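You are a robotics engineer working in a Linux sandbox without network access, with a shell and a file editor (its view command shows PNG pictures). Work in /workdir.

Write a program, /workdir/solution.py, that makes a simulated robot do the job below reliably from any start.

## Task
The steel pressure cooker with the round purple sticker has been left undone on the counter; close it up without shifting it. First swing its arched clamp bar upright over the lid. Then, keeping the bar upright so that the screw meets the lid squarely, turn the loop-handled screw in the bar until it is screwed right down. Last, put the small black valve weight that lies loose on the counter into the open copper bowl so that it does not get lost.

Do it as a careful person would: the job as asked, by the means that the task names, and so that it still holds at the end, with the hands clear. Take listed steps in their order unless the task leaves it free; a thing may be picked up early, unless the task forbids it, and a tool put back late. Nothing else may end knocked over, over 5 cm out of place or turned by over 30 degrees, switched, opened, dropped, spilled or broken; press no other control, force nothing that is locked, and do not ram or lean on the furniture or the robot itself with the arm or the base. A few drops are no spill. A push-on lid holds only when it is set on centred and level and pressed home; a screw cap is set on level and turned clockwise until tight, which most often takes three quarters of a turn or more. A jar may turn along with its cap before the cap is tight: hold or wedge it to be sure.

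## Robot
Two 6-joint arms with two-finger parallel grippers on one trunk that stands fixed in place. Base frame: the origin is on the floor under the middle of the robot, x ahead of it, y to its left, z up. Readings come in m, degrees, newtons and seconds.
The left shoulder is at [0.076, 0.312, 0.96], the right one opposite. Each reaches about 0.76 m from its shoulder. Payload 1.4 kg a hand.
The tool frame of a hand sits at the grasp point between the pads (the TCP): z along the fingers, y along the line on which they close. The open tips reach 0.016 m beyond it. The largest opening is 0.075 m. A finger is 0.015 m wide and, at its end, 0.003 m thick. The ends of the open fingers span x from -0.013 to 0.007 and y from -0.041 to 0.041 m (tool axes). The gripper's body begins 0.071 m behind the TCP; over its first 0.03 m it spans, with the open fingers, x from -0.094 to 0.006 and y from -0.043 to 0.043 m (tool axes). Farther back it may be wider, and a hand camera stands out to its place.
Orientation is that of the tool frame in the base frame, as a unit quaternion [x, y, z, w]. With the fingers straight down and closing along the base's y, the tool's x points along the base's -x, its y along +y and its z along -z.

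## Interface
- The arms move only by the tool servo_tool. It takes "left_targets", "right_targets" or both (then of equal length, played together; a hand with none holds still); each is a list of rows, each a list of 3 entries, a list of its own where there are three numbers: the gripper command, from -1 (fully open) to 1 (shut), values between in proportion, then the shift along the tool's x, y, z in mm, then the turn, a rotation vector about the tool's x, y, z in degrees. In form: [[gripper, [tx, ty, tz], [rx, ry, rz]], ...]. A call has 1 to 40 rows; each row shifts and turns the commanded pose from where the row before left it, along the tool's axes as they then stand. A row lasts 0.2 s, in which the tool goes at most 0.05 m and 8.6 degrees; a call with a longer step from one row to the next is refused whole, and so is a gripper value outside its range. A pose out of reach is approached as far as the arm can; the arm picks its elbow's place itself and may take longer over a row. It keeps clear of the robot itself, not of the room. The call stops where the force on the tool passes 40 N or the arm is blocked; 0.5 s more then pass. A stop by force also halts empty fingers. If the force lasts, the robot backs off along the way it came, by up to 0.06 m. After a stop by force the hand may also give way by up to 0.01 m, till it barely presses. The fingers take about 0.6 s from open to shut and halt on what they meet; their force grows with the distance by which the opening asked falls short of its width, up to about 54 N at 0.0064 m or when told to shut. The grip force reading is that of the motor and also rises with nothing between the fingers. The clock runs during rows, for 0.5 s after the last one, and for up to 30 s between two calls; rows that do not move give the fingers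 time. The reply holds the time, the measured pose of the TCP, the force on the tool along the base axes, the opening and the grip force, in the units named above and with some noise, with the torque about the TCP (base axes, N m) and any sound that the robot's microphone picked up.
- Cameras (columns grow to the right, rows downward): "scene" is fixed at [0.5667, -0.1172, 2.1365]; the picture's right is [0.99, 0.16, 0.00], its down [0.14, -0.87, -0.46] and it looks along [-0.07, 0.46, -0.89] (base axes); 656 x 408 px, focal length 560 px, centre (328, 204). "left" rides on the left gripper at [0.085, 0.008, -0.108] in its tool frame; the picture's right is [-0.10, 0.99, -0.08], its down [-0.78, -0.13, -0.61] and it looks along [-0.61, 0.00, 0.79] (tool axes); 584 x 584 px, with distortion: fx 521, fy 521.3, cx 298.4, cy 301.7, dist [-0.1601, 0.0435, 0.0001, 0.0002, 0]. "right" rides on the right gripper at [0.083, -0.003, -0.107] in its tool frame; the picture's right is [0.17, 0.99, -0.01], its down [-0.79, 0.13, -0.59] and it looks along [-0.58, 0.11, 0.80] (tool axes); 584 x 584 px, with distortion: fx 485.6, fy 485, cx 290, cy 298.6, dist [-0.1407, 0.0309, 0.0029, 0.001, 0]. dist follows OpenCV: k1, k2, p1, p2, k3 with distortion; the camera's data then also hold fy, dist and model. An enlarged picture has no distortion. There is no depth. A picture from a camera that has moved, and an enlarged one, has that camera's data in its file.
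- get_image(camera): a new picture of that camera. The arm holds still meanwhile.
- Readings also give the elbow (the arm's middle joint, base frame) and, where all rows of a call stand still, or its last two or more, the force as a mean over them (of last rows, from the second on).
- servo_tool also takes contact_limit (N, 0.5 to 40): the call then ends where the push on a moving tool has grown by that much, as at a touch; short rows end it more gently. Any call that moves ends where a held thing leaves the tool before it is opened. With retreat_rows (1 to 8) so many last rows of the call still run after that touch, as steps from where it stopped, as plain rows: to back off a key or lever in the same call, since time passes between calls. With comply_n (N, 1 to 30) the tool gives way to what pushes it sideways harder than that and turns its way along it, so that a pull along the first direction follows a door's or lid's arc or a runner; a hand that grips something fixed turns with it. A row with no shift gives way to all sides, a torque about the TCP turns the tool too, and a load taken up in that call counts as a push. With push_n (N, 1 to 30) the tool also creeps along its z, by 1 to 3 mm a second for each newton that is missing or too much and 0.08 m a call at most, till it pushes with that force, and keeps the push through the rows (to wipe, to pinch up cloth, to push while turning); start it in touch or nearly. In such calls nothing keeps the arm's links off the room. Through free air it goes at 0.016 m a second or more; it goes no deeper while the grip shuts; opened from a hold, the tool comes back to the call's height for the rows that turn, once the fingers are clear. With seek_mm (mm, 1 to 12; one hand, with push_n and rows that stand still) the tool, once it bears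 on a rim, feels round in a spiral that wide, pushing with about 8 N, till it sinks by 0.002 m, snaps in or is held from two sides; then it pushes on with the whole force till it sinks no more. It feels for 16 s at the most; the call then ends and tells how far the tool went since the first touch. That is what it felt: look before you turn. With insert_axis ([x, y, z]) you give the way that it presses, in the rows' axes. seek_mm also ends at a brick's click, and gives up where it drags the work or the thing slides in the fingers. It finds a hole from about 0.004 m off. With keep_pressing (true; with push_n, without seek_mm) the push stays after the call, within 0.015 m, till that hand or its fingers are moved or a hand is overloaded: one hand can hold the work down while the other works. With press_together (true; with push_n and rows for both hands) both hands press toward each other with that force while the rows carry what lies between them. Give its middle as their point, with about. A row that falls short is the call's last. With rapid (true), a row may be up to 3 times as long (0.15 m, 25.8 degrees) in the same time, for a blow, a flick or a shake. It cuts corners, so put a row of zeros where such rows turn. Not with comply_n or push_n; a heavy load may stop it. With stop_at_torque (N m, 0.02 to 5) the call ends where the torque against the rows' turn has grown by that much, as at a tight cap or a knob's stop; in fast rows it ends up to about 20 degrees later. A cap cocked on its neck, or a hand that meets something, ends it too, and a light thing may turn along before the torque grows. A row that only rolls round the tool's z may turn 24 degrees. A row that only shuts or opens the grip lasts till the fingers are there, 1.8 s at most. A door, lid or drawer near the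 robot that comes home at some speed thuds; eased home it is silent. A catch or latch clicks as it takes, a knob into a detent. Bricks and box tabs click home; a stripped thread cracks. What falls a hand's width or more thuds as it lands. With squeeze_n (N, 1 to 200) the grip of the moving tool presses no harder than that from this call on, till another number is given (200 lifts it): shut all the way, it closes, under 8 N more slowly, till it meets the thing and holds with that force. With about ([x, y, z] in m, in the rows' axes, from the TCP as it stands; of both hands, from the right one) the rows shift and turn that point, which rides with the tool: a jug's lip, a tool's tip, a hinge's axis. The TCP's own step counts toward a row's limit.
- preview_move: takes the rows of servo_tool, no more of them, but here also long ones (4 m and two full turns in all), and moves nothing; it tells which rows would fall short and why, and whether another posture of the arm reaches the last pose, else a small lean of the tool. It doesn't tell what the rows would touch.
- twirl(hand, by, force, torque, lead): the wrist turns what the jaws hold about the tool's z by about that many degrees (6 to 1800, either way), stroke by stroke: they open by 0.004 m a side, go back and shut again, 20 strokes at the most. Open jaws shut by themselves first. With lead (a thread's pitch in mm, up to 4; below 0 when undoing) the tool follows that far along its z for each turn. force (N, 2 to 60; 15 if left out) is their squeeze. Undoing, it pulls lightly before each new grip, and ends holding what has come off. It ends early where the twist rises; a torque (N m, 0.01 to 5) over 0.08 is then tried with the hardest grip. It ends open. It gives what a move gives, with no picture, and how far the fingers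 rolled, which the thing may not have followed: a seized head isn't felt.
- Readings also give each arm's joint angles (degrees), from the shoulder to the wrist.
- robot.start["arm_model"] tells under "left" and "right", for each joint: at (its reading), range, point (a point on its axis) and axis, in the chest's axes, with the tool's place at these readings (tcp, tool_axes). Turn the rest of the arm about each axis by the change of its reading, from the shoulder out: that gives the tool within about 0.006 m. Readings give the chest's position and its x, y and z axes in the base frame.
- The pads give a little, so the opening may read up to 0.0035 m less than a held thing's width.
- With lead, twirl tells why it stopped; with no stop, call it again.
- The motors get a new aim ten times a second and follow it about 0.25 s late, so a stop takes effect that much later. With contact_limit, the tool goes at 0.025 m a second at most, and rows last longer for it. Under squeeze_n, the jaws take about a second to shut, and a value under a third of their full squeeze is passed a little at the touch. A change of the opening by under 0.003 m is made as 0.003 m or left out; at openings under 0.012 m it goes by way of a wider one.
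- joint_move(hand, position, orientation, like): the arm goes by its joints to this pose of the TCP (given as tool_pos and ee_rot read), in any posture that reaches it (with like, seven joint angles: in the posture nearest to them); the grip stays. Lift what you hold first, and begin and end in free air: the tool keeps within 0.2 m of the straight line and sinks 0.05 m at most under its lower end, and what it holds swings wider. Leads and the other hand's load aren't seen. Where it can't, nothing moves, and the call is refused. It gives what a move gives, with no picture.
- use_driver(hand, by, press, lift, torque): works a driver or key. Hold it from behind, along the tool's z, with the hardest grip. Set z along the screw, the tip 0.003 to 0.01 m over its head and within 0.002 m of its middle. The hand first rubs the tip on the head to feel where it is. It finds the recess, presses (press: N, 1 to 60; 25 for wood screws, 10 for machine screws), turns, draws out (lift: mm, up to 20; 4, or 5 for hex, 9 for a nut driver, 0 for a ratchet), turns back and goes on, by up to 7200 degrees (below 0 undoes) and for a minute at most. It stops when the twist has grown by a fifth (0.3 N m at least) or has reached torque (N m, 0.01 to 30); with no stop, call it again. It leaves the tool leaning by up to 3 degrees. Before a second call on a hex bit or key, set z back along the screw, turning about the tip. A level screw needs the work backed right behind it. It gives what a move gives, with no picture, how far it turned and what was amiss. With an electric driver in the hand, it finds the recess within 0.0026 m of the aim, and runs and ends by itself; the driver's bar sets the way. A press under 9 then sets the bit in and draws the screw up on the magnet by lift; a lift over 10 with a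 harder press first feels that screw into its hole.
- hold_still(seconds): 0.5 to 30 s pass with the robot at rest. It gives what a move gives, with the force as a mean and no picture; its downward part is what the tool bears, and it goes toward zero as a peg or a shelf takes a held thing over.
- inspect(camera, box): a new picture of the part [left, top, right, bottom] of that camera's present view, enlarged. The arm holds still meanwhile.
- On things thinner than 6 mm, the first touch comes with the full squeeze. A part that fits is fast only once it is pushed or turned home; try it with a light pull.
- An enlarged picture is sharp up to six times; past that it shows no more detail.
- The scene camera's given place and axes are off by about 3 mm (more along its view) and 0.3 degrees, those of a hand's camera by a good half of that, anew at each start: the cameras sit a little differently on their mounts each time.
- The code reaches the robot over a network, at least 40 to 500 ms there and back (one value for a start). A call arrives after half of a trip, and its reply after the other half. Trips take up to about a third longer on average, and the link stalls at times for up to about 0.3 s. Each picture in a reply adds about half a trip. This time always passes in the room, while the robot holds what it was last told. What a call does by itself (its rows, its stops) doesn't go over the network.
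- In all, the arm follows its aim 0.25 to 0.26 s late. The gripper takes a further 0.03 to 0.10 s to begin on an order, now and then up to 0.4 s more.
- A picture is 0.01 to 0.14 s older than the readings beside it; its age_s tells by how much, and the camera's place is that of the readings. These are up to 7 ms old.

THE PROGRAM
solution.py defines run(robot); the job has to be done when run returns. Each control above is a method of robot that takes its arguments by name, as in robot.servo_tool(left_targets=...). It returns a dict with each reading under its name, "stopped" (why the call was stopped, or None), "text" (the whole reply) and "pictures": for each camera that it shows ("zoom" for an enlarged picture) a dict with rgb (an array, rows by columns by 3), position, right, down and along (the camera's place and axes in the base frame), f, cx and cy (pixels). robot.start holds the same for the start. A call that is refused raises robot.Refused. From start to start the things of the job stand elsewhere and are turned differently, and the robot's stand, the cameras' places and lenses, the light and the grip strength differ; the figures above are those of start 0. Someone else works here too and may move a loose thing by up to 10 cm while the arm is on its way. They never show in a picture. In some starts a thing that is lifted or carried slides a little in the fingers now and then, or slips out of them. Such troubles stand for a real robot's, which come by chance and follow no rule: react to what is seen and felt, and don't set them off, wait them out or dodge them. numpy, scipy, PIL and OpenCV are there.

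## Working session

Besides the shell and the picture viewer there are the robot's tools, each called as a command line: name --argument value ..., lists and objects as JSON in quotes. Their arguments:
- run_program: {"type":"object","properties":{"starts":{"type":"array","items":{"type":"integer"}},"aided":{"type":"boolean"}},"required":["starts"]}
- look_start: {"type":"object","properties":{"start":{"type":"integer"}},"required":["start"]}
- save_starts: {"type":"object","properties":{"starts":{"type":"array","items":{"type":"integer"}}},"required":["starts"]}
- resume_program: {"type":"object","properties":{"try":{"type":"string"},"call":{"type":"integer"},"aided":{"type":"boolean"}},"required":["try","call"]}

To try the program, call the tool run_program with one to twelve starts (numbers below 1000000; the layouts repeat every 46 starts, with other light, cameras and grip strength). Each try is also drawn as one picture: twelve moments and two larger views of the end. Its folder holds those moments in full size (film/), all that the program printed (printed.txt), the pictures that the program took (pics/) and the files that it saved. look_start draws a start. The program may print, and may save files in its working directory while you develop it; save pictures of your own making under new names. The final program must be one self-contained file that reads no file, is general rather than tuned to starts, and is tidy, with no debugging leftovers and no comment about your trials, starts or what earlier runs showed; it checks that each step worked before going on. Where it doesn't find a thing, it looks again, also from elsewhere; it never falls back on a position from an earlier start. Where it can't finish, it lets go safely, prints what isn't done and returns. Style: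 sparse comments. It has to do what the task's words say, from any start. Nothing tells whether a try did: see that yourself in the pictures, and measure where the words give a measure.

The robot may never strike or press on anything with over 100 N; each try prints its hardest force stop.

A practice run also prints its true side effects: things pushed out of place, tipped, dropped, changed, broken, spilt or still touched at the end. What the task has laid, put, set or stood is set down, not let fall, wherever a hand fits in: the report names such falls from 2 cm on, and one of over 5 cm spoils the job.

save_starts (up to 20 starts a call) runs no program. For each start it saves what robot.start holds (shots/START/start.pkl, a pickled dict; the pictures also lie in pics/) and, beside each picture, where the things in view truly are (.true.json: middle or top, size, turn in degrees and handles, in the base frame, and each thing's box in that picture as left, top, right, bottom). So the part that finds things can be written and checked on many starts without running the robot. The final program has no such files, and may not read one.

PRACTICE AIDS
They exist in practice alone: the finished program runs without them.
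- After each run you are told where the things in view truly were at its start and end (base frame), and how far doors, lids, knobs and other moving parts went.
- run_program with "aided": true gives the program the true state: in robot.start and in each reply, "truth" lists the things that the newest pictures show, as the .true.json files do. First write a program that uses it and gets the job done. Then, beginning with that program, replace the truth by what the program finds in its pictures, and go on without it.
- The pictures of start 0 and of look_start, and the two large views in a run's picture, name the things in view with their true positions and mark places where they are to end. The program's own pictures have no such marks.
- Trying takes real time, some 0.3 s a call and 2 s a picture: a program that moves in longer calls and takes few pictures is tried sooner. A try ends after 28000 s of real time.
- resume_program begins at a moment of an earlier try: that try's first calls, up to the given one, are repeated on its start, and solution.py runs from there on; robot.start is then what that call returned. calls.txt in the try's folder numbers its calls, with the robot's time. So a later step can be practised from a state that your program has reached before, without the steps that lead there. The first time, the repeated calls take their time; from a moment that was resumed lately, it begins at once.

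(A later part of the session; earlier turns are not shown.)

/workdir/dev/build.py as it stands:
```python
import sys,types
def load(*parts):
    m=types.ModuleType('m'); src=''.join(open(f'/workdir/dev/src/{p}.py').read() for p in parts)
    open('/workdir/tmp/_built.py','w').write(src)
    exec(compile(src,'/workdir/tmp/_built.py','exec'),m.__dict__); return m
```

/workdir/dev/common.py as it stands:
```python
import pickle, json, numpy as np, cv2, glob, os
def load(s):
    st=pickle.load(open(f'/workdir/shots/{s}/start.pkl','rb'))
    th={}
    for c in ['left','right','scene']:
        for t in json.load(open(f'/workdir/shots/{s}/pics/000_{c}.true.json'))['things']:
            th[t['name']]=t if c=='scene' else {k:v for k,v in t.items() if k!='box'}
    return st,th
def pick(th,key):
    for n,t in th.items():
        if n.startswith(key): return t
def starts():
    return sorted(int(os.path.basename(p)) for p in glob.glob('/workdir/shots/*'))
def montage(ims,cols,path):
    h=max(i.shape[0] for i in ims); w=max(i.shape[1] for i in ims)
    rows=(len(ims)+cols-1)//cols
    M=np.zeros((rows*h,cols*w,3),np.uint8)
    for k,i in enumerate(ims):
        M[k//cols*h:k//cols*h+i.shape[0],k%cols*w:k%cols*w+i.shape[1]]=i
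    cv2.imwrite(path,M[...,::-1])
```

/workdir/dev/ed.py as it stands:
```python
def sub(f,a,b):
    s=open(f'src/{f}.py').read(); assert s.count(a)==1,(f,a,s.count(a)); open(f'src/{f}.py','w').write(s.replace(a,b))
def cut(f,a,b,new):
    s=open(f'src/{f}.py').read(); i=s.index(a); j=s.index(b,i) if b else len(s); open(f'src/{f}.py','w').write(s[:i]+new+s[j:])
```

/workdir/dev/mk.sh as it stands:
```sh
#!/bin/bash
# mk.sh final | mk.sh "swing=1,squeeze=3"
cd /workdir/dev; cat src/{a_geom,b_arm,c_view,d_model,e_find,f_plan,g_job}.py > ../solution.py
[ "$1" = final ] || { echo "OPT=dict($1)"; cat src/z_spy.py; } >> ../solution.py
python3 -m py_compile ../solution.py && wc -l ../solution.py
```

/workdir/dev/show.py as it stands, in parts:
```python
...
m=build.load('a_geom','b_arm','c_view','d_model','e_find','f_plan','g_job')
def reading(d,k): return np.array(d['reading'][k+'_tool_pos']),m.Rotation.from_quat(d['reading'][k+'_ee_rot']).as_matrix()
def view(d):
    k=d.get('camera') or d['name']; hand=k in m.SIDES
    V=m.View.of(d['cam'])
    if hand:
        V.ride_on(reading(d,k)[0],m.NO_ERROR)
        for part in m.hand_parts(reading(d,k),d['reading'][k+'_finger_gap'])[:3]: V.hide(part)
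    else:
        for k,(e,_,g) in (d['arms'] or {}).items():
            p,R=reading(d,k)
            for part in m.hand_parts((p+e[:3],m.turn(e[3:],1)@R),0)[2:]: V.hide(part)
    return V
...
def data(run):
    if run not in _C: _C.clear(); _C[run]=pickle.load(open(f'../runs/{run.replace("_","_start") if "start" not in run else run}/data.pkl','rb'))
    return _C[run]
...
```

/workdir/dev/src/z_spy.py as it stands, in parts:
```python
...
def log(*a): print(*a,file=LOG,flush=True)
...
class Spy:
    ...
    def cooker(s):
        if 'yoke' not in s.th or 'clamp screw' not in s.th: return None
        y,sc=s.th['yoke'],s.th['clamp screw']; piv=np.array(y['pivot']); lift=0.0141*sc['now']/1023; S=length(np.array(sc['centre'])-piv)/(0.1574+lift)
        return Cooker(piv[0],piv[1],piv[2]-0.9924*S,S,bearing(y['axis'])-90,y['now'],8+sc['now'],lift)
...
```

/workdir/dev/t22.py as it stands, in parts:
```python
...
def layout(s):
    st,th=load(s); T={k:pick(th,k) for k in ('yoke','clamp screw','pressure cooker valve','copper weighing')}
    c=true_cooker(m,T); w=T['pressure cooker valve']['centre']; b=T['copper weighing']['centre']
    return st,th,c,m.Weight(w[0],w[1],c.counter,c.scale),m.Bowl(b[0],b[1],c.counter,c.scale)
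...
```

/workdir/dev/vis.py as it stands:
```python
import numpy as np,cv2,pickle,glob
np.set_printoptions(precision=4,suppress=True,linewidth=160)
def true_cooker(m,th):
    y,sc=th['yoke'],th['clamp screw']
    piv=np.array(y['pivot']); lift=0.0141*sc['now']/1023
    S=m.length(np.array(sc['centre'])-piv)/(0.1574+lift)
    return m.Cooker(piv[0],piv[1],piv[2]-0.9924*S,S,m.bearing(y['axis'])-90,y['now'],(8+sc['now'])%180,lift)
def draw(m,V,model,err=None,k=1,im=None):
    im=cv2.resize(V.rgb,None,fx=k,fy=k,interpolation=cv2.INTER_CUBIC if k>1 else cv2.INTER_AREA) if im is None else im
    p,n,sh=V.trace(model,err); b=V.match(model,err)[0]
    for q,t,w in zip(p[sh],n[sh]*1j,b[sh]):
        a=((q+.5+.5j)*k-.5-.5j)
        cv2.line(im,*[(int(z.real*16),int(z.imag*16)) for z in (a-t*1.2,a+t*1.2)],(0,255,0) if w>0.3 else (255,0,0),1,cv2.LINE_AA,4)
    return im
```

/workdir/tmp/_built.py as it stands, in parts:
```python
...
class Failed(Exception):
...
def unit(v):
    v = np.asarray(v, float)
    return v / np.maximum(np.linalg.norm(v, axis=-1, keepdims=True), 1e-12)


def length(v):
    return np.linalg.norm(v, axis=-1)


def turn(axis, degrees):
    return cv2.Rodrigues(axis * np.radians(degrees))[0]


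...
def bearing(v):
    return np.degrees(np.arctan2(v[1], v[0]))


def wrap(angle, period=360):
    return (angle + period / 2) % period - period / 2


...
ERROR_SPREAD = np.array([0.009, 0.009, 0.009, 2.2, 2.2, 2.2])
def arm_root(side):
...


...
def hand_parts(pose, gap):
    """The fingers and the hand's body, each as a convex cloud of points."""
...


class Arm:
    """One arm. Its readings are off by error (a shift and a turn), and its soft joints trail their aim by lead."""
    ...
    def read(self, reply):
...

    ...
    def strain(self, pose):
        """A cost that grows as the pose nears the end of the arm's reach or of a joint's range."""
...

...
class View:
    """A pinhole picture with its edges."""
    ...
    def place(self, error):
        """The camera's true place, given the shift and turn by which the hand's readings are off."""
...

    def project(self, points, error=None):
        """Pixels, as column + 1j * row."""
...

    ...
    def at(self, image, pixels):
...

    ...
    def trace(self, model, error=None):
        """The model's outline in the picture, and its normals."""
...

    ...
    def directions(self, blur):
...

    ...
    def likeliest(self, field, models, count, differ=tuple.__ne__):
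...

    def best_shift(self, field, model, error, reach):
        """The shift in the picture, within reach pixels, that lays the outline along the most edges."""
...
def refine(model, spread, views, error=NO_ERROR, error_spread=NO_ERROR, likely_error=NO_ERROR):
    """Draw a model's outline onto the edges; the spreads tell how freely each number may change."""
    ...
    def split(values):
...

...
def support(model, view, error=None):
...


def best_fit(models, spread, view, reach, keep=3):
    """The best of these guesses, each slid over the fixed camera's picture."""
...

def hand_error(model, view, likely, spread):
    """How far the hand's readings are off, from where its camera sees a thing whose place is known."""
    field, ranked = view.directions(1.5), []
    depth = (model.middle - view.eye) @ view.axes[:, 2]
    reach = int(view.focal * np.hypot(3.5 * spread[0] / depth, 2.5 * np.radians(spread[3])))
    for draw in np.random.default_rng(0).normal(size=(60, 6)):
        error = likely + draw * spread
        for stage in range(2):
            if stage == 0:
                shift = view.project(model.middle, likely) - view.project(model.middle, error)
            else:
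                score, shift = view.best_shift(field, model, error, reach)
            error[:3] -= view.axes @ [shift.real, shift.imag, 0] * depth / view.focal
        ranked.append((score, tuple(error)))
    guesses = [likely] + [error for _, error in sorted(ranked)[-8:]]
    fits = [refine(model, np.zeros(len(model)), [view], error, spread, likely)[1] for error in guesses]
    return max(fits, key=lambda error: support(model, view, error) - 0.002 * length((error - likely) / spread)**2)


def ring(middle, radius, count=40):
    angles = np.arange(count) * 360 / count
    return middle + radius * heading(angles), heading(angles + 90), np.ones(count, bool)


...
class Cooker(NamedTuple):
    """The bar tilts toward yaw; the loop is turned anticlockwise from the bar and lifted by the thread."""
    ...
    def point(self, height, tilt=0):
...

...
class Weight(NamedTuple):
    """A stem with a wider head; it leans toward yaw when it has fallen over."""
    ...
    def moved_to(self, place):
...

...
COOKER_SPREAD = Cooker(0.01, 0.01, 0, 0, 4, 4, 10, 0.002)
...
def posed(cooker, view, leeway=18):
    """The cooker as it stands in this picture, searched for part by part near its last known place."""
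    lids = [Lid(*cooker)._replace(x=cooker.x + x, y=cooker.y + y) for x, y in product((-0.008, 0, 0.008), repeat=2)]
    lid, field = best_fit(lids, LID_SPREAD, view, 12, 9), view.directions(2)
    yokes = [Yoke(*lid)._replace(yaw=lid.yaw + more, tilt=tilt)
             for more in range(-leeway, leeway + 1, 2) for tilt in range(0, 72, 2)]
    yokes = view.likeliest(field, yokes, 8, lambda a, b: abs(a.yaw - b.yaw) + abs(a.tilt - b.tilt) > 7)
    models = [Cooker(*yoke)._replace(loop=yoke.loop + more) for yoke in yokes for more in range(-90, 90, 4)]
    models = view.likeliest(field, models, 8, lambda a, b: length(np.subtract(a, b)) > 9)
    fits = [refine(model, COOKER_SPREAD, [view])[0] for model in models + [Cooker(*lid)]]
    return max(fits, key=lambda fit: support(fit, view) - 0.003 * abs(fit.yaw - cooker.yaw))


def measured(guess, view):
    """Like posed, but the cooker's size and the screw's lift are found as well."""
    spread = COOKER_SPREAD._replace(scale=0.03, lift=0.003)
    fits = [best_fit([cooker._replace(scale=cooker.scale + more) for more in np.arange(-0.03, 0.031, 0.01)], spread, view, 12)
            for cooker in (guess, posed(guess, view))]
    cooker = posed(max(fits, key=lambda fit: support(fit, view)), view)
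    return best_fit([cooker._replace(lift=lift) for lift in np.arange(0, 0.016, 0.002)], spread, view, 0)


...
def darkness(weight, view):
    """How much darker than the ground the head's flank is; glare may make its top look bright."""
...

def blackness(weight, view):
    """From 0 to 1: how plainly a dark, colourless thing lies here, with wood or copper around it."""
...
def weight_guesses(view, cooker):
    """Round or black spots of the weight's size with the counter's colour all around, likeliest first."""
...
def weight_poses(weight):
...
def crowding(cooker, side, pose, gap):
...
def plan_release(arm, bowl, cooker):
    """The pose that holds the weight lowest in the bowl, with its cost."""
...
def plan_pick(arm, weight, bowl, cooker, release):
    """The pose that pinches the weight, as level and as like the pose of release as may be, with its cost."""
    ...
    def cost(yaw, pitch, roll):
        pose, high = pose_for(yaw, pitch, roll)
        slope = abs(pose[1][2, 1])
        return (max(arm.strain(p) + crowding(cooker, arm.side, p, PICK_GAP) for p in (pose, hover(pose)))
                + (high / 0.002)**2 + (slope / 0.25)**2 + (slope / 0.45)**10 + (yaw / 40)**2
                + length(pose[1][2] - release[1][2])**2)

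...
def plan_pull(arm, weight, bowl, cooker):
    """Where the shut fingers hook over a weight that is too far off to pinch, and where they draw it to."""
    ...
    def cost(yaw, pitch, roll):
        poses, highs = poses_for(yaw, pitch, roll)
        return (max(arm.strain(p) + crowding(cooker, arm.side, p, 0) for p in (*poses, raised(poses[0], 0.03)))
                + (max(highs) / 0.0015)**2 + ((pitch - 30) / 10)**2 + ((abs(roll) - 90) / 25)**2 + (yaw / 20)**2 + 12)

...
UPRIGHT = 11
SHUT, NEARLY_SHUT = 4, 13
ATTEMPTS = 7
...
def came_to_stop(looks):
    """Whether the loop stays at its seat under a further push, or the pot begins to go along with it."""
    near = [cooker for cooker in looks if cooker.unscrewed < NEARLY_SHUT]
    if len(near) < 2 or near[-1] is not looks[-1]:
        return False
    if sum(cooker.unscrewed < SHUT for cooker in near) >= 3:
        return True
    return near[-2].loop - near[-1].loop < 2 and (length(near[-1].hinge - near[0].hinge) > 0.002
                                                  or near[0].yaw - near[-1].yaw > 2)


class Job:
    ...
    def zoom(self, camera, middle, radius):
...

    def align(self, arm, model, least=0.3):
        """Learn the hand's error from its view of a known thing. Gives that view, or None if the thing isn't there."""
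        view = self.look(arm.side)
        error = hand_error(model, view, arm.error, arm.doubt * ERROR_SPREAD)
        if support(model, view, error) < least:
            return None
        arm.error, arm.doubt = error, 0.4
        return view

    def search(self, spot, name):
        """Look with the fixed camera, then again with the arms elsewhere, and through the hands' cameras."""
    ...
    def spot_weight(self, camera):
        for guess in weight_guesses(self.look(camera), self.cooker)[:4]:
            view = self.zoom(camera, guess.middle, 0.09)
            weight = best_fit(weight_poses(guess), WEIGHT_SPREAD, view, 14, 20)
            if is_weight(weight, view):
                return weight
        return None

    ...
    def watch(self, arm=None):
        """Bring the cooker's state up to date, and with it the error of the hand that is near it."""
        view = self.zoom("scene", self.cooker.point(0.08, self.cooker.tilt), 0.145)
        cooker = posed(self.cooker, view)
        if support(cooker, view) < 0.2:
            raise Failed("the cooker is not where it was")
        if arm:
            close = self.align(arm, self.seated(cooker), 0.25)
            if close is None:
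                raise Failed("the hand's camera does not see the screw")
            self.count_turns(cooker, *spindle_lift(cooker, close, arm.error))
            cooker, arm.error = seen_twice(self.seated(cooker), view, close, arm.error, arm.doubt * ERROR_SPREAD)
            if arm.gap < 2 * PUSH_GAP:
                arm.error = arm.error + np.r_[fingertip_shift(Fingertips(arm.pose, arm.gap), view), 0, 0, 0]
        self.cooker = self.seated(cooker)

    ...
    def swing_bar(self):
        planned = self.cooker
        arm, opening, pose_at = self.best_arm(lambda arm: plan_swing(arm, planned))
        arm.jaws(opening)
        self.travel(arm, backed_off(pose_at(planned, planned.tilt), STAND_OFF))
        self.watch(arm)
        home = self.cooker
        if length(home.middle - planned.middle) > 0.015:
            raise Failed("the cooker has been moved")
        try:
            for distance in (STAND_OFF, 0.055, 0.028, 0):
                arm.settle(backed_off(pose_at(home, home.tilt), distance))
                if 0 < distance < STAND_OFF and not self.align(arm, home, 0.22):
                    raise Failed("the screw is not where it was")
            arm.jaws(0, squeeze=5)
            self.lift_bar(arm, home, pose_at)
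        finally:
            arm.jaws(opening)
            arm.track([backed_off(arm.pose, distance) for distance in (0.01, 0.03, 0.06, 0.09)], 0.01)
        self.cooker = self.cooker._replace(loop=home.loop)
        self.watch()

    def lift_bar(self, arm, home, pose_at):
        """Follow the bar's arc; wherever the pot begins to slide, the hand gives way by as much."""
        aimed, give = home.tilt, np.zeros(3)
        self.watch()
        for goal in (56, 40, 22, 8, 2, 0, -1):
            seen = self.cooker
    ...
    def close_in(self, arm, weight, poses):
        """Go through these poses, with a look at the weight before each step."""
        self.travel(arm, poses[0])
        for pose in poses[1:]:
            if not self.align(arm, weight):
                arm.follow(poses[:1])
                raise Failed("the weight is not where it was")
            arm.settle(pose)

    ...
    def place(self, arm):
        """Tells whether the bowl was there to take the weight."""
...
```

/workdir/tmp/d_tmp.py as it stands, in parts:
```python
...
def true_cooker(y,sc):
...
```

View /workdir/tmp/a.png

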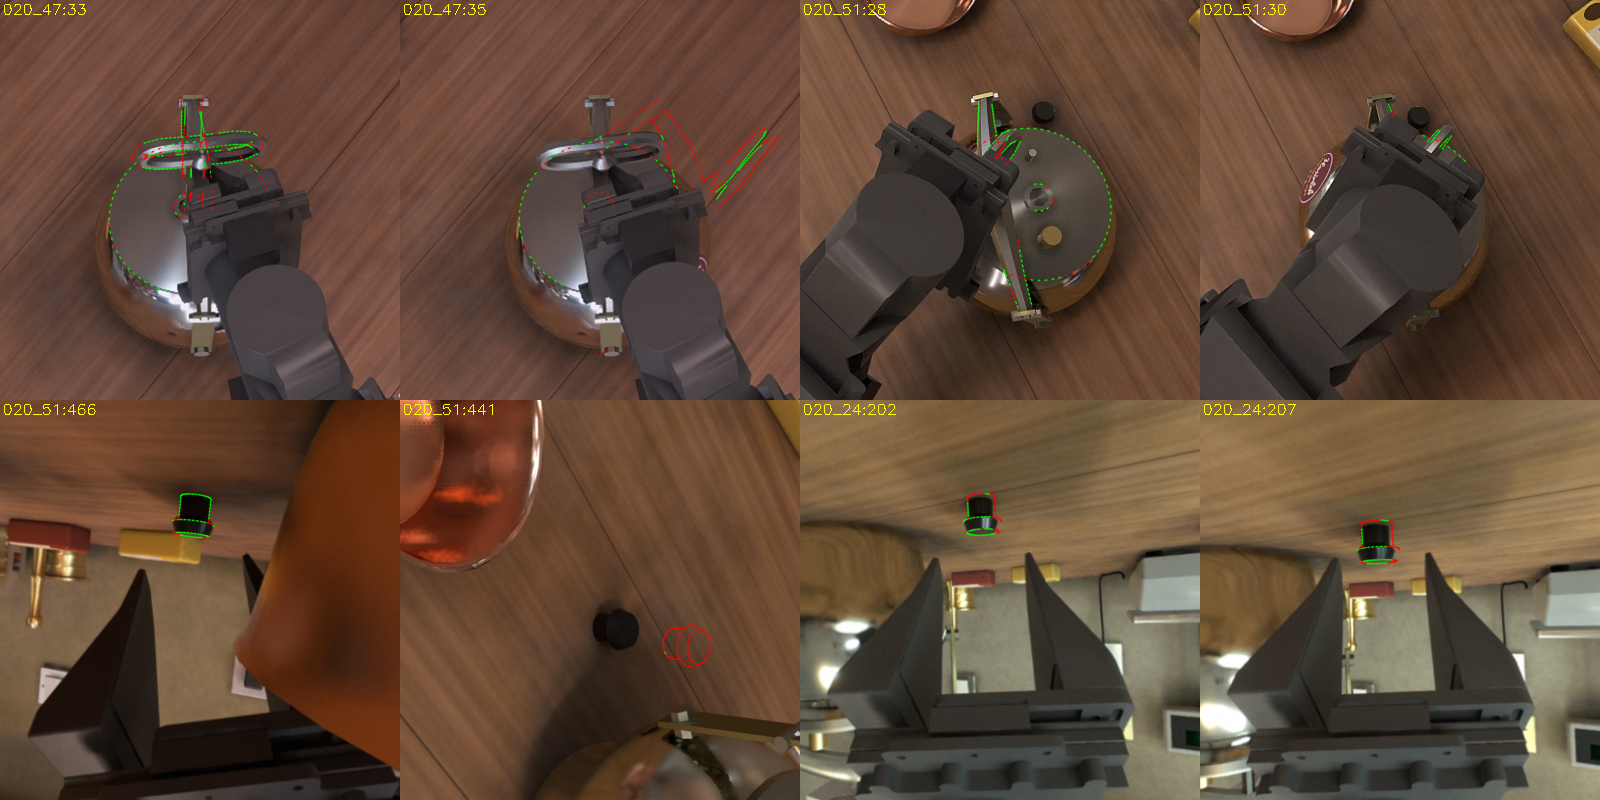

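```bash
cd /workdir/dev; cat > t47.py <<'E'
from show import *
from multiprocessing import Pool
def work(run):
    D=data(run); out=[]
    for d in D:
        if d.get('model',[0])[0]=='Weight' and d['name'] in m.SIDES and d['result'] is not None:
            H=view(d); w=m.Weight(*d['model'][1]); e0=d['result']; ray=m.unit(w.middle-H.place(e0)[0]); S=[]
            if m.support(w,H,e0)<.3: continue
            field=H.directions(1.5)
            for k in range(-24,37,4):
                e=e0-np.r_[ray*k/1000,0,0,0]; sh=H.best_shift(field,w,e,6)[1]; e[:3]-=H.axes@[sh.real,sh.imag,0]*m.length(w.middle-H.eye)/H.focal
                e=m.refine(w,np.zeros(6),[H],e,np.r_[[.001]*3,.2,.2,.2],e)[1]; S.append(m.support(w,H,e))
            out.append('%d:%.0f>%.0f@%d'%(d['n'],100*m.support(w,H,e0),100*max(S),-24+4*np.argmax(S)))
    return run+' '+' '.join(out)
if __name__=='__main__':
    runs=[p.split('/')[2] for p in sorted(glob.glob('../runs/0[12][90]_*/data.pkl'))]
    print('\n'.join(Pool(2).map(work,[r for r in runs if r[:3]!='010'],1)))
E
time OMP_NUM_THREADS=1 OPENBLAS_NUM_THREADS=1 python3 t47.py
```

```text
019_start11 196:78>78@0 209:81>81@0 214:79>78@0 217:77>77@0
019_start12 219:76>78@-4 222:78>79@-4 224:66>67@4
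019_start13 254:78>78@0 269:75>75@0 272:77>77@0 276:72>72@0 294:79>79@0 297:77>77@0 299:73>72@0
019_start18 205:76>76@0 218:79>79@0 221:77>77@0 223:68>67@0
019_start21 237:84>84@0 240:82>82@0 242:78>78@0 256:73>74@4 259:80>80@0 264:60>59@0 284:80>80@0 287:84>82@0 289:83>83@0
019_start24 227:42>77@28 230:43>75@24 232:48>62@16 245:59>79@16 250:49>74@16 255:32>69@24
019_start25 211:80>80@0 214:80>80@0 216:71>71@0
019_start3 201:83>83@0 204:81>81@0 206:77>76@0
019_start51 
019_start8 211:75>76@4 214:73>75@4 216:73>72@0
020_start12 199:76>79@-4 204:75>76@-4 207:68>68@0
020_start24 199:52>78@20 202:44>73@20 207:37>68@24 219:73>79@8 222:69>76@4 225:64>67@4
020_start26 208:80>80@0 211:83>83@0 213:77>77@0
020_start27 201:79>82@-4 204:75>76@-4 207:76>76@0
020_start46 223:82>82@0 226:81>81@0 229:66>67@0
020_start47 204:78>78@0 207:81>81@0 211:78>78@0
020_start50 213:79>81@4 216:79>79@0 218:68>68@0
020_start51 445:78>79@4 459:84>83@0 463:79>78@0 466:70>70@0
020_start53 215:72>80@8 228:73>76@4 231:77>79@4 233:79>79@0
020_start55 199:74>76@4 212:76>76@4 215:81>81@0 217:79>79@0
020_start60 206:77>77@0 209:77>77@0 211:72>72@0
020_start61 206:74>73@0 209:73>73@0 211:68>68@0
real	0m33.786s
user	1m1.672s
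sys	0m2.665s
```

```bash
cd /workdir/dev; python3 - <<'E'
from ed import *
cut('c_view','def hand_error(','def ring(','''def hand_error(model, view, likely, spread, nearer=()):
    """How far the hand's readings are off, from where its camera sees a thing whose place is known."""
    field, ray = view.directions(1.5), model.middle - view.eye
    depth = ray @ view.axes[:, 2]

    def shifted(error, pixels):
        return error - np.r_[view.axes @ [pixels.real, pixels.imag, 0] * depth / view.focal, 0, 0, 0]

    def slid(error, around, reach):
        error = shifted(error, view.project(model.middle, around) - view.project(model.middle, error))
        score, pixels = view.best_shift(field, model, error, reach)
        return score, tuple(shifted(error, pixels))

    def fitted(error, around):
        return refine(model, np.zeros(len(model)), [view], error, spread, around)[1]

    def merit(error):
        return support(model, view, error) - 0.002 * length((error - likely) / spread)**2

    reach = int(view.focal * np.hypot(3.5 * spread[0] / max(depth, 0.1), 2.5 * np.radians(spread[3])))
    ranked = sorted(slid(likely + draw * spread, likely, reach) for draw in np.random.default_rng(0).normal(size=(60, 6)))
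    best = max((fitted(error, likely) for _, error in [(0, likely), *ranked[-8:]]), key=merit)
    others = [slid(best + np.r_[distance * unit(ray), 0, 0, 0], best, 6)[1] for distance in nearer]
    return max([best, *map(fitted, others, others)], key=merit)


''')
sub('g_job','def align(self, arm, model, least=0.3):','def align(self, arm, model, least=0.3, nearer=()):')
sub('g_job','hand_error(model, view, arm.error, arm.doubt * ERROR_SPREAD)','hand_error(model, view, arm.error, arm.doubt * ERROR_SPREAD, nearer)')
sub('g_job','if not self.align(arm, weight):','if not self.align(arm, weight, 0.35, (-0.024, -0.016, -0.008, 0.008, 0.016, 0.024)):')
sub('g_job','for cooker in near) >= 3:','for cooker in near) >= 2:')
sub('g_job','SHUT, NEARLY_SHUT = 4, 13','SHUT, NEARLY_SHUT = 3, 13')
sub('f_plan','(high / 0.002)**2 + (slope','(high / 0.002)**2 + (high / 0.005)**8 + (slope')
sub('f_plan','(max(highs) / 0.0015)**2 + ((pitch','(max(highs) / 0.0015)**2 + (max(highs) / 0.004)**8\n                + ((pitch')
E
cat t_plan.py; grep -h "spot_weight.*\]  *true\|spot_weight.*\] true" ../runs/0*/log.txt >/dev/null; python3 - <<'E'
import re,glob,numpy as np
for p in sorted(glob.glob('/workdir/runs/0*/log.txt')):
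    last=None; moved=False
    for l in open(p):
        if 'stow_weight' in l and 'not where it was' in l: moved=True
        k=re.search(r'spot_weight.* true \[(.*?)\]',l)
        if k:
            w=np.array(eval(k[1]))
            if moved and last is not None: print(p.split('/')[-2],last[:2],w[:2],'d %.0f'%(1000*np.linalg.norm(w-last)),'reach %.3f'%min(np.linalg.norm(w-[.076,s*.312,.96]) for s in (1,-1))); moved=False
            last=w
E
```

```text
import time,types
from t22 import *
from multiprocessing import Pool
def pr(a): return 'p%d s%d'%(-np.degrees(np.arcsin(a[2,2])),np.degrees(np.arcsin(a[2,1])))
def one(s):
    st,th,c,w,b=layout(s); u=c._replace(tilt=0,lift=0,loop=8)
    arms=[m.Arm(types.SimpleNamespace(start=st),k) for k in m.SIDES]; R=[m.plan_release(a,b,u) for a in arms]
    sp=lambda a,p:m.solve_arm(a.side,*p)[1]*1000
    def best(w):
        O=[]
        for a,(k,rel) in zip(arms,R):
            if k>300: continue
            k2,pk=m.plan_pick(a,w,b,u,rel); O.append((k+k2,k2,'K',a,pk,rel))
            if k2>12: k3,pl=m.plan_pull(a,w,b,u); O.append((k+k3,k3,'L',a,pl[0],rel))
        return min(O,key=lambda o:o[0])
    t,k,kind,a,p,rel=best(w)
    txt='%d %s rel%.0f fall%.0f %s%.0f %s sp%d |'%(s,a.side[0],t-k,((rel[0]+rel[1]@m.HOLD)[2]-c.counter-0.014)*1000,kind,k,pr(p[1]),sp(a,p))
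    for ang in range(0,360,45):
        w2=w.moved_to(w.middle+0.07*m.heading(ang))
        if u.pot_clearance(w2.middle[None])<0.03 or m.length((w2.middle-b.middle)[:2])<0.085: txt+=' -'; continue
        o=best(w2); txt+=' '+('.' if o[1]<12 else '%s%s%.0f'%(o[3].side[0],o[2],o[1]))
    return txt
if __name__=='__main__':
    with Pool(2) as p: print('\n'.join(p.map(one,list(map(int,sys.argv[1:])) or range(46))))
017_start19 [0.753 0.107] [0.739 0.047] d 62 reach 0.714
017_start5 [ 0.675 -0.04 ] [ 0.736 -0.079] d 72 reach 0.712
017_start6 [0.399 0.086] [0.377 0.167] d 84 reach 0.346
017_start74 [0.332 0.519] [0.369 0.478] d 55 reach 0.338
018_start17 [0.693 0.063] [0.639 0.023] d 67 reach 0.643
018_start19 [0.802 0.252] [0.802 0.252] d 0 reach 0.729
018_start19 [0.802 0.252] [0.802 0.252] d 0 reach 0.729
018_start19 [0.802 0.252] [0.802 0.252] d 0 reach 0.729
018_start51 [ 0.675 -0.04 ] [ 0.675 -0.04 ] d 0 reach 0.670
018_start51 [ 0.675 -0.04 ] [ 0.675 -0.04 ] d 0 reach 0.670
018_start51 [ 0.675 -0.04 ] [ 0.675 -0.04 ] d 0 reach 0.670
019_start11 [0.333 0.55 ] [0.391 0.545] d 58 reach 0.392
019_start13 [0.675 0.193] [0.747 0.185] d 72 reach 0.683
019_start18 [0.605 0.178] [0.661 0.188] d 57 reach 0.608
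019_start21 [0.598 0.139] [0.614 0.083] d 58 reach 0.591
020_start51 [ 0.675 -0.04 ] [0.714 0.024] d 75 reach 0.712
020_start53 [0.589 0.103] [0.622 0.063] d 52 reach 0.607
020_start55 [0.332 0.531] [0.276 0.497] d 66 reach 0.274
```

```bash
cd /workdir/dev; sed -i "s/<0.085: txt+=' -'; continue/<0.085 or min(m.length(w2.middle-[.076,q*.312,.96]) for q in (1,-1))>0.73: txt+=' -'; continue/; s/'%s%s%.0f'%(o\[3\].side\[0\],o\[2\],o\[1\])/'%s%s%.0f'%(o[3].side[0],o[2],min(o[1],999))/" t_plan.py; time OMP_NUM_THREADS=1 OPENBLAS_NUM_THREADS=1 python3 t_plan.py > ../tmp/plan.txt; grep -v "|[-. ]*$" ../tmp/plan.txt
```

```text
2 l rel31 fall30 L13 p25 s-56 sp27 | - lL14 . . . - - -
5 l rel0 fall-0 L64 p35 s-39 sp1 | - lK66 . . - - - lK999
13 l rel27 fall28 K0 p38 s0 sp39 | lL12 . . . . . . .
19 l rel32 fall31 L15 p25 s64 sp19 | - - - . . lL14 - -
22 l rel5 fall10 L12 p28 s61 sp33 | rL23 lL13 - . . . lL19 lL191
23 l rel37 fall33 L16 p25 s64 sp11 | - - lL12 . . - - -
29 l rel22 fall25 K0 p39 s0 sp51 | lL12 - . . . . . .
35 l rel0 fall-0 K0 p40 s0 sp24 | lK77 lL13 . . . lL17 - lL65
36 l rel15 fall20 K1 p38 s0 sp15 | lL13 - - . . . . lL15
39 l rel37 fall33 K0 p39 s0 sp50 | . . . . . . . lL12
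42 l rel3 fall6 L96 p21 s-55 sp1 | - - lL24 . . - - -
real	7m0.787s
user	12m27.570s
sys	0m0.303s
```

```bash
cd /workdir/dev; cat > t48.py <<'E'
import types
from t22 import *
from multiprocessing import Pool
st,th,c,w,b=layout(5); u=c._replace(tilt=0,lift=0,loop=8)
def one(xy):
    w2=w.moved_to(xy); txt=str(xy)
    for k in m.SIDES:
        a=m.Arm(types.SimpleNamespace(start=st),k); r,rel=m.plan_release(a,b,u); k2,pk=m.plan_pick(a,w2,b,u,rel); k3,pl=m.plan_pull(a,w2,b,u)
        def d(p,g): return '(p%d s%d y%d tipz%d strain%d crowd%d)'%(-np.degrees(np.arcsin(p[1][2,2])),np.degrees(np.arcsin(p[1][2,1])),m.wrap(m.bearing(p[1][:,2])-m.bearing(w2.middle-m.arm_root(k))),1000*((p[0]+p[1]@m.TIP)[2]-c.counter),a.strain(p),m.crowding(u,k,p,g))
        txt+='\n   %s rel%.0f K%.0f%s L%.0f%s%s'%(k,r,k2,d(pk,.044),k3,d(pl[0],0),d(pl[1],0))
    return txt
print(np.round(c,3),np.round(b,3))
print('\n'.join(Pool(2).map(one,[(.675,-.04),(.714,.024),(.736,-.079),(.69,.02)])))
E
OMP_NUM_THREADS=1 OPENBLAS_NUM_THREADS=1 python3 t48.py
```

```text
[   0.593   -0.123   -0.01     0.924 -194.452   70.     131.1      0.014] [0.621 0.11  0.822 0.924 0.    0.   ]
(0.675, -0.04)
   left rel0 K97(p36 s-18 y-17 tipz11 strain50 crowd31) L64(p35 s-39 y-1 tipz8 strain6 crowd33)(p35 s-39 y-1 tipz13 strain0 crowd0)
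   right rel7 K1115(p31 s-43 y-43 tipz16 strain220 crowd414) L714(p29 s-38 y-45 tipz13 strain274 crowd399)(p29 s-38 y-45 tipz13 strain47 crowd27)
(0.714, 0.024)
   left rel0 K57(p37 s-5 y6 tipz11 strain43 crowd0) L240(p39 s50 y10 tipz14 strain65 crowd111)(p39 s50 y10 tipz14 strain0 crowd203)
   right rel7 K372(p36 s11 y-19 tipz12 strain324 crowd26) L372(p30 s58 y-35 tipz9 strain23 crowd329)(p30 s58 y-35 tipz8 strain41 crowd314)
(0.736, -0.079)
   left rel0 K1226(p30 s-34 y-14 tipz15 strain1063 crowd46) L2059(p36 s23 y-19 tipz9 strain1768 crowd229)(p36 s23 y-19 tipz14 strain0 crowd613)
   right rel7 K2152(p35 s19 y46 tipz14 strain1510 crowd550) L8623(p27 s61 y20 tipz8 strain19 crowd8590)(p27 s61 y20 tipz8 strain0 crowd8591)
(0.69, 0.02)
   left rel0 K3(p39 s5 y5 tipz6 strain2 crowd0) L440(p43 s45 y1 tipz8 strain4 crowd401)(p43 s45 y1 tipz13 strain0 crowd406)
   right rel7 K130(p36 s0 y-21 tipz12 strain102 crowd6) L308(p36 s-6 y-14 tipz13 strain192 crowd7)(p36 s-6 y-14 tipz13 strain0 crowd263)
```

```bash
cd /workdir/dev; python3 - <<'E'
from ed import *
cut('e_find','    models = [Cooker(*yoke)._replace(loop=yoke.loop + more) for yoke in yokes for more','def measured(','''    models = [Cooker(*yoke)._replace(loop=yoke.loop + more) for yoke in [lid, *yokes] for more in range(-90, 90, 4)]
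    models = [Cooker(*lid), *view.likeliest(field, models[:45], 1),
              *view.likeliest(field, models, 8, lambda a, b: length(np.subtract(a, b)) > 9)]

    def merit(fit):
        return support(fit, view) - 0.003 * (abs(fit.yaw - cooker.yaw) + np.clip(abs(fit.tilt - cooker.tilt), 10, 45))

    return max((refine(model, COOKER_SPREAD, [view])[0] for model in models), key=merit)


''')
E
cat > t49.py <<'E'
from show import *
from multiprocessing import Pool
def work(run):
    D=data(run); out=[]
    for d in D:
        if d['name']=='zoom' and d['tag'].endswith('lift_bar/watch') and 'after' in d and len(d['after'])==8:
            V=view(d); c=m.Cooker(*d['cooker']); t=true_cooker(m,d['truth']); old=m.Cooker(*d['after']); sh=V.trace(c)[2].mean()
            if sh>0.6 and abs(old.tilt-t.tilt)<2 and m.support(old,V)>.42: continue
            f=m.posed(c,V); out.append((run,d['n'],sh,t.tilt,old.tilt-t.tilt,f.tilt-t.tilt,m.wrap(f.yaw-t.yaw),m.support(f,V),d['n']-d['truth']['yoke']['n']))
    return out
if __name__=='__main__':
    runs=[p.split('/')[2] for p in sorted(glob.glob('../runs/0*/data.pkl')) if p.split('/')[2]>'016']
    R=sum(Pool(2).map(work,runs,1),[]); print(len(R))
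    for r in R:
        if r[2]<.35 or max(abs(r[4]),abs(r[5]),abs(r[6]))>3.5: print('%s %d shown %.2f true %.0f old %.0f new %.0f yaw %.0f sup %.2f age %d'%r)
E
time OMP_NUM_THREADS=1 OPENBLAS_NUM_THREADS=1 python3 t49.py
```

```text
51
018_start51 30 shown 0.14 true 8 old -1 new -0 yaw 0 sup 0.31 age 0
018_start51 32 shown 0.09 true 3 old -1 new 14 yaw -8 sup 0.25 age 0
019_start51 29 shown 0.34 true 21 old 0 new 0 yaw 0 sup 0.61 age 0
019_start51 31 shown 0.09 true 7 old 30 new 30 yaw -13 sup 0.26 age 0
019_start51 33 shown 0.08 true -0 old 24 new 24 yaw -18 sup 0.34 age 0
019_start51 35 shown 0.24 true -0 old 6 new 6 yaw -10 sup 0.42 age 0
019_start51 37 shown 0.26 true -0 old 6 new 6 yaw -10 sup 0.42 age 0
019_start8 27 shown 0.27 true 22 old -1 new -0 yaw -1 sup 0.54 age 0
019_start8 29 shown 0.22 true 9 old -0 new -0 yaw 1 sup 0.38 age 0
019_start8 31 shown 0.20 true 1 old 12 new 9 yaw -1 sup 0.47 age 0
019_start8 33 shown 0.28 true -0 old -1 new -1 yaw 1 sup 0.60 age 0
020_start24 35 shown 0.64 true 0 old 12 new 0 yaw -1 sup 0.48 age 0
020_start47 35 shown 0.74 true 3 old 34 new -0 yaw -0 sup 0.45 age 0
020_start47 37 shown 0.64 true -0 old 58 new 0 yaw -5 sup 0.23 age 0
020_start47 39 shown 0.67 true -0 old -1 new -1 yaw 10 sup 0.24 age 0
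020_start51 30 shown 0.09 true 8 old 0 new 0 yaw 0 sup 0.09 age 0
real	0m54.490s
user	1m22.936s
sys	0m6.054s
```

```bash
cd /workdir/dev; python3 - <<'E'
from ed import *
sub('g_job','''        view = self.zoom("scene", self.cooker.point(0.08, self.cooker.tilt), 0.145)
        cooker = posed(self.cooker, view)
        if support(cooker, view) < 0.2:
            raise Failed("the cooker is not where it was")
''','''        cooker = self.cooker
        view = self.zoom("scene", cooker.point(0.08, cooker.tilt), 0.145)
        hidden_by_hand = view.trace(cooker)[2].mean() < 0.25
        if not hidden_by_hand:
            cooker = posed(cooker, view)
            if support(cooker, view) < 0.2:
                raise Failed("the cooker is not where it was")
''')
s=open('show.py').read().replace("m.NO_ERROR)","d['arms'][k][0] if d['arms'] else m.NO_ERROR)").replace("m.hand_parts(reading(d,k),d['reading'][k+'_finger_gap'])[:3]","m.hand_parts((lambda p,R,e:(p+e[:3],m.turn(e[3:],1)@R))(*reading(d,k),d['arms'][k][0]),d['reading'][k+'_finger_gap'])[:3]"); open('show.py','w').write(s)
E
cat > t50.py <<'E'
from show import *
D=data(sys.argv[1]); ims=[]
for i,d in enumerate(D):
    if d['name'] in m.SIDES and d['tag'].endswith('spot_weight'):
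        V=view(d); c=m.Cooker(*d['cooker']); w=np.array(d['truth']['pressure cooker valve']['centre'])+[0,-.004,.006]
        if not V.at(V.clear,V.project(w)): continue
        G=m.weight_guesses(V,c); txt='%d %s %d '%(d['n'],d['name'],len(G))
        if len(ims)<4: ims.append(V.rgb[:400,:400])
        for k,g in enumerate(G):
            if m.length(g.middle-w)<0.04:
                txt+=' #%d %s'%(k,np.round((g.middle-w)[:2]*1000))
                if k<4 and D[i+1+k]['name']=='zoom':
                    Z=view(D[i+1+k]); f=m.best_fit(m.weight_poses(g),m.WEIGHT_SPREAD,Z,14,20); txt+=' sup %.2f dark %.2f black %.2f;'%(m.support(f,Z),m.darkness(f,Z),m.blackness(f,Z))
        print(txt)
montage(ims,4,'../tmp/a.png')
E
python3 t50.py 020_51
```

```text
215 left 11  #0 [-4.  2.] sup 0.40 dark 0.72 black 0.57;
229 right 9 
243 left 6  #0 [-2.  0.] sup 0.40 dark 0.88 black 0.59; #1 [-17.   2.] sup 0.15 dark 0.78 black 0.59;
257 right 4  #0 [28.  5.] sup 0.25 dark 0.38 black 0.00;
327 left 9  #0 [-4.  0.] sup 0.39 dark 0.73 black 0.57;
341 right 12 
355 left 6  #0 [-2.  0.] sup 0.33 dark 0.88 black 0.66; #1 [-17.   2.] sup 0.16 dark 0.70 black 0.56;
369 right 5  #1 [29.  5.] sup 0.25 dark 0.07 black 0.00;
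440 left 9  #0 [-2.  0.] sup 0.62 dark 0.74 black 0.58;
```

View /workdir/tmp/a.png

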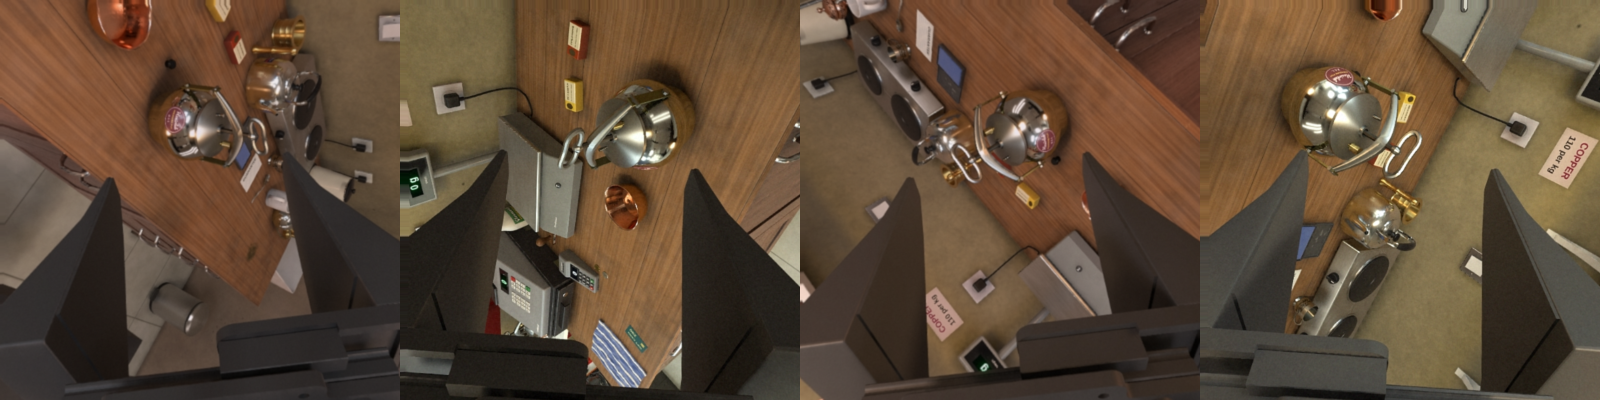

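```bash
cd /workdir/dev; cat > t51.py <<'E'
from show import *
D=data('020_51'); ims=[]
for i,d in enumerate(D):
    if d['n'] in (215,243,355,440):
        V=view(d); c=m.Cooker(*d['cooker']); g=m.weight_guesses(V,c)[0]; Z=view(D[i+1])
        for reach in (14,24):
            f=m.best_fit(m.weight_poses(g),m.WEIGHT_SPREAD,Z,reach,20); print(d['n'],reach,np.round(f,3),'%.2f'%m.support(f,Z),Z.rgb.shape)
        print([round(m.support(m.best_fit([g._replace(scale=g.scale*k)],m.WEIGHT_SPREAD,Z,24),Z),2) for k in (.94,.97,1,1.03,1.06)])
        q=Z.project(f.middle)*3; ims.append(draw(m,Z,f,None,3)[int(q.imag)-170:int(q.imag)+170,int(q.real)-170:int(q.real)+170])
montage(ims,4,'../tmp/a.png')
E
python3 t51.py
```

```text
215 14 [ 0.673 -0.044  0.828  0.92  -0.     0.   ] 0.40 (584, 584, 3)
215 24 [ 0.673 -0.044  0.828  0.92  -0.     0.   ] 0.40 (584, 584, 3)
[np.float64(0.39), np.float64(0.54), np.float64(0.4), np.float64(0.43), np.float64(0.39)]
243 14 [ 0.674 -0.044  0.828  0.92  -0.004  0.   ] 0.40 (584, 584, 3)
243 24 [ 0.674 -0.044  0.828  0.92  -0.004  0.   ] 0.40 (584, 584, 3)
[np.float64(0.33), np.float64(0.35), np.float64(0.4), np.float64(0.38), np.float64(0.32)]
355 14 [ 0.676 -0.044  0.828  0.92  -2.526 80.   ] 0.33 (584, 584, 3)
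355 24 [ 0.676 -0.044  0.828  0.92  -2.526 80.   ] 0.33 (584, 584, 3)
[np.float64(0.36), np.float64(0.36), np.float64(0.23), np.float64(0.25), np.float64(0.22)]
440 14 [ 0.675 -0.046  0.828  0.92   0.002  0.   ] 0.62 (584, 584, 3)
440 24 [ 0.675 -0.046  0.828  0.92   0.002  0.   ] 0.62 (584, 584, 3)
[np.float64(0.43), np.float64(0.56), np.float64(0.62), np.float64(0.26), np.float64(0.25)]
```

View /workdir/tmp/a.png

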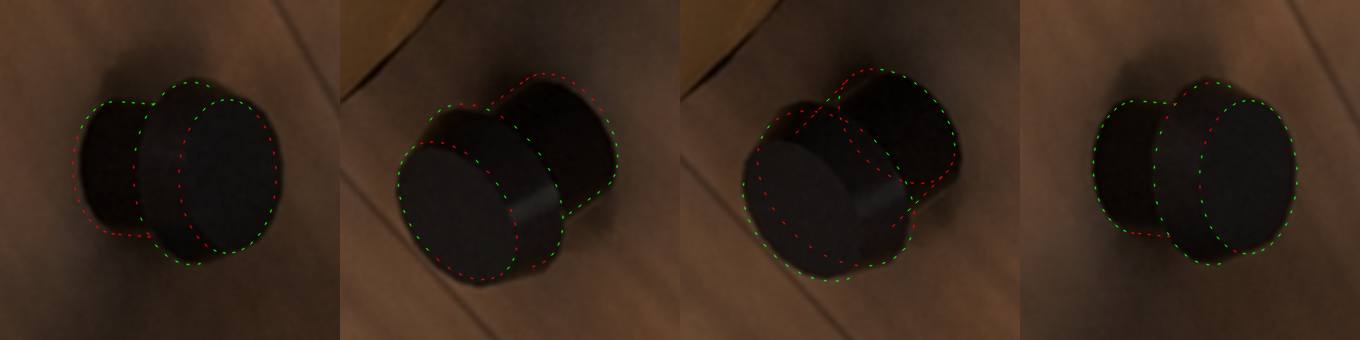

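```bash
cd /workdir/dev; cat > t51.py <<'E'
from show import *
D=data('020_51'); T=[];F=[]
for i,d in enumerate(D):
    if d['name'] in m.SIDES and d['tag'].endswith('spot_weight'):
        V=view(d); c=m.Cooker(*d['cooker']); w=np.array(d['truth']['pressure cooker valve']['centre'])
        for j,g in enumerate(m.weight_guesses(V,c)[:4]):
            if D[i+1+j]['name']!='zoom' or D[i+1+j]['camera']=='scene': break
            Z=view(D[i+1+j]); k=0.5
            Z=m.View(cv2.resize(Z.rgb,None,fx=k,fy=k,interpolation=cv2.INTER_AREA),Z.eye,Z.axes,Z.focal*k,(np.array(Z.centre)+.5)*k-.5)
            f=m.best_fit(m.weight_poses(g),m.WEIGHT_SPREAD,Z,14,20)
            (T if m.length((f.middle-w)[:2])<.012 else F).append((round(m.support(f,Z)*min(max(m.darkness(f,Z),m.blackness(f,Z)),.7),2),d['n'],round(f.lean)))
print(np.array(sorted(T)).tolist(),np.array(sorted(F)[-5:]).tolist())
E
python3 t51.py
```

```text
[[0.53, 327.0, 0.0], [0.54, 215.0, 0.0], [0.54, 243.0, 0.0], [0.54, 440.0, 0.0], [0.55, 355.0, 0.0], [0.55, 355.0, 0.0], [0.56, 243.0, 0.0]] [[0.18, 306.0, 80.0], [0.18, 419.0, 80.0], [0.19, 215.0, 80.0], [0.19, 341.0, 80.0], [0.21, 229.0, 80.0]]
```

```bash
cd /workdir/dev; python3 - <<'E'
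from ed import *
sub('g_job','view = self.zoom(camera, guess.middle, 0.09)','view = self.zoom(camera, guess.middle, 0.09 if camera == "scene" else 0.18)')
E
./mk.sh "attempts=5"
```

```text
1538 ../solution.py
```

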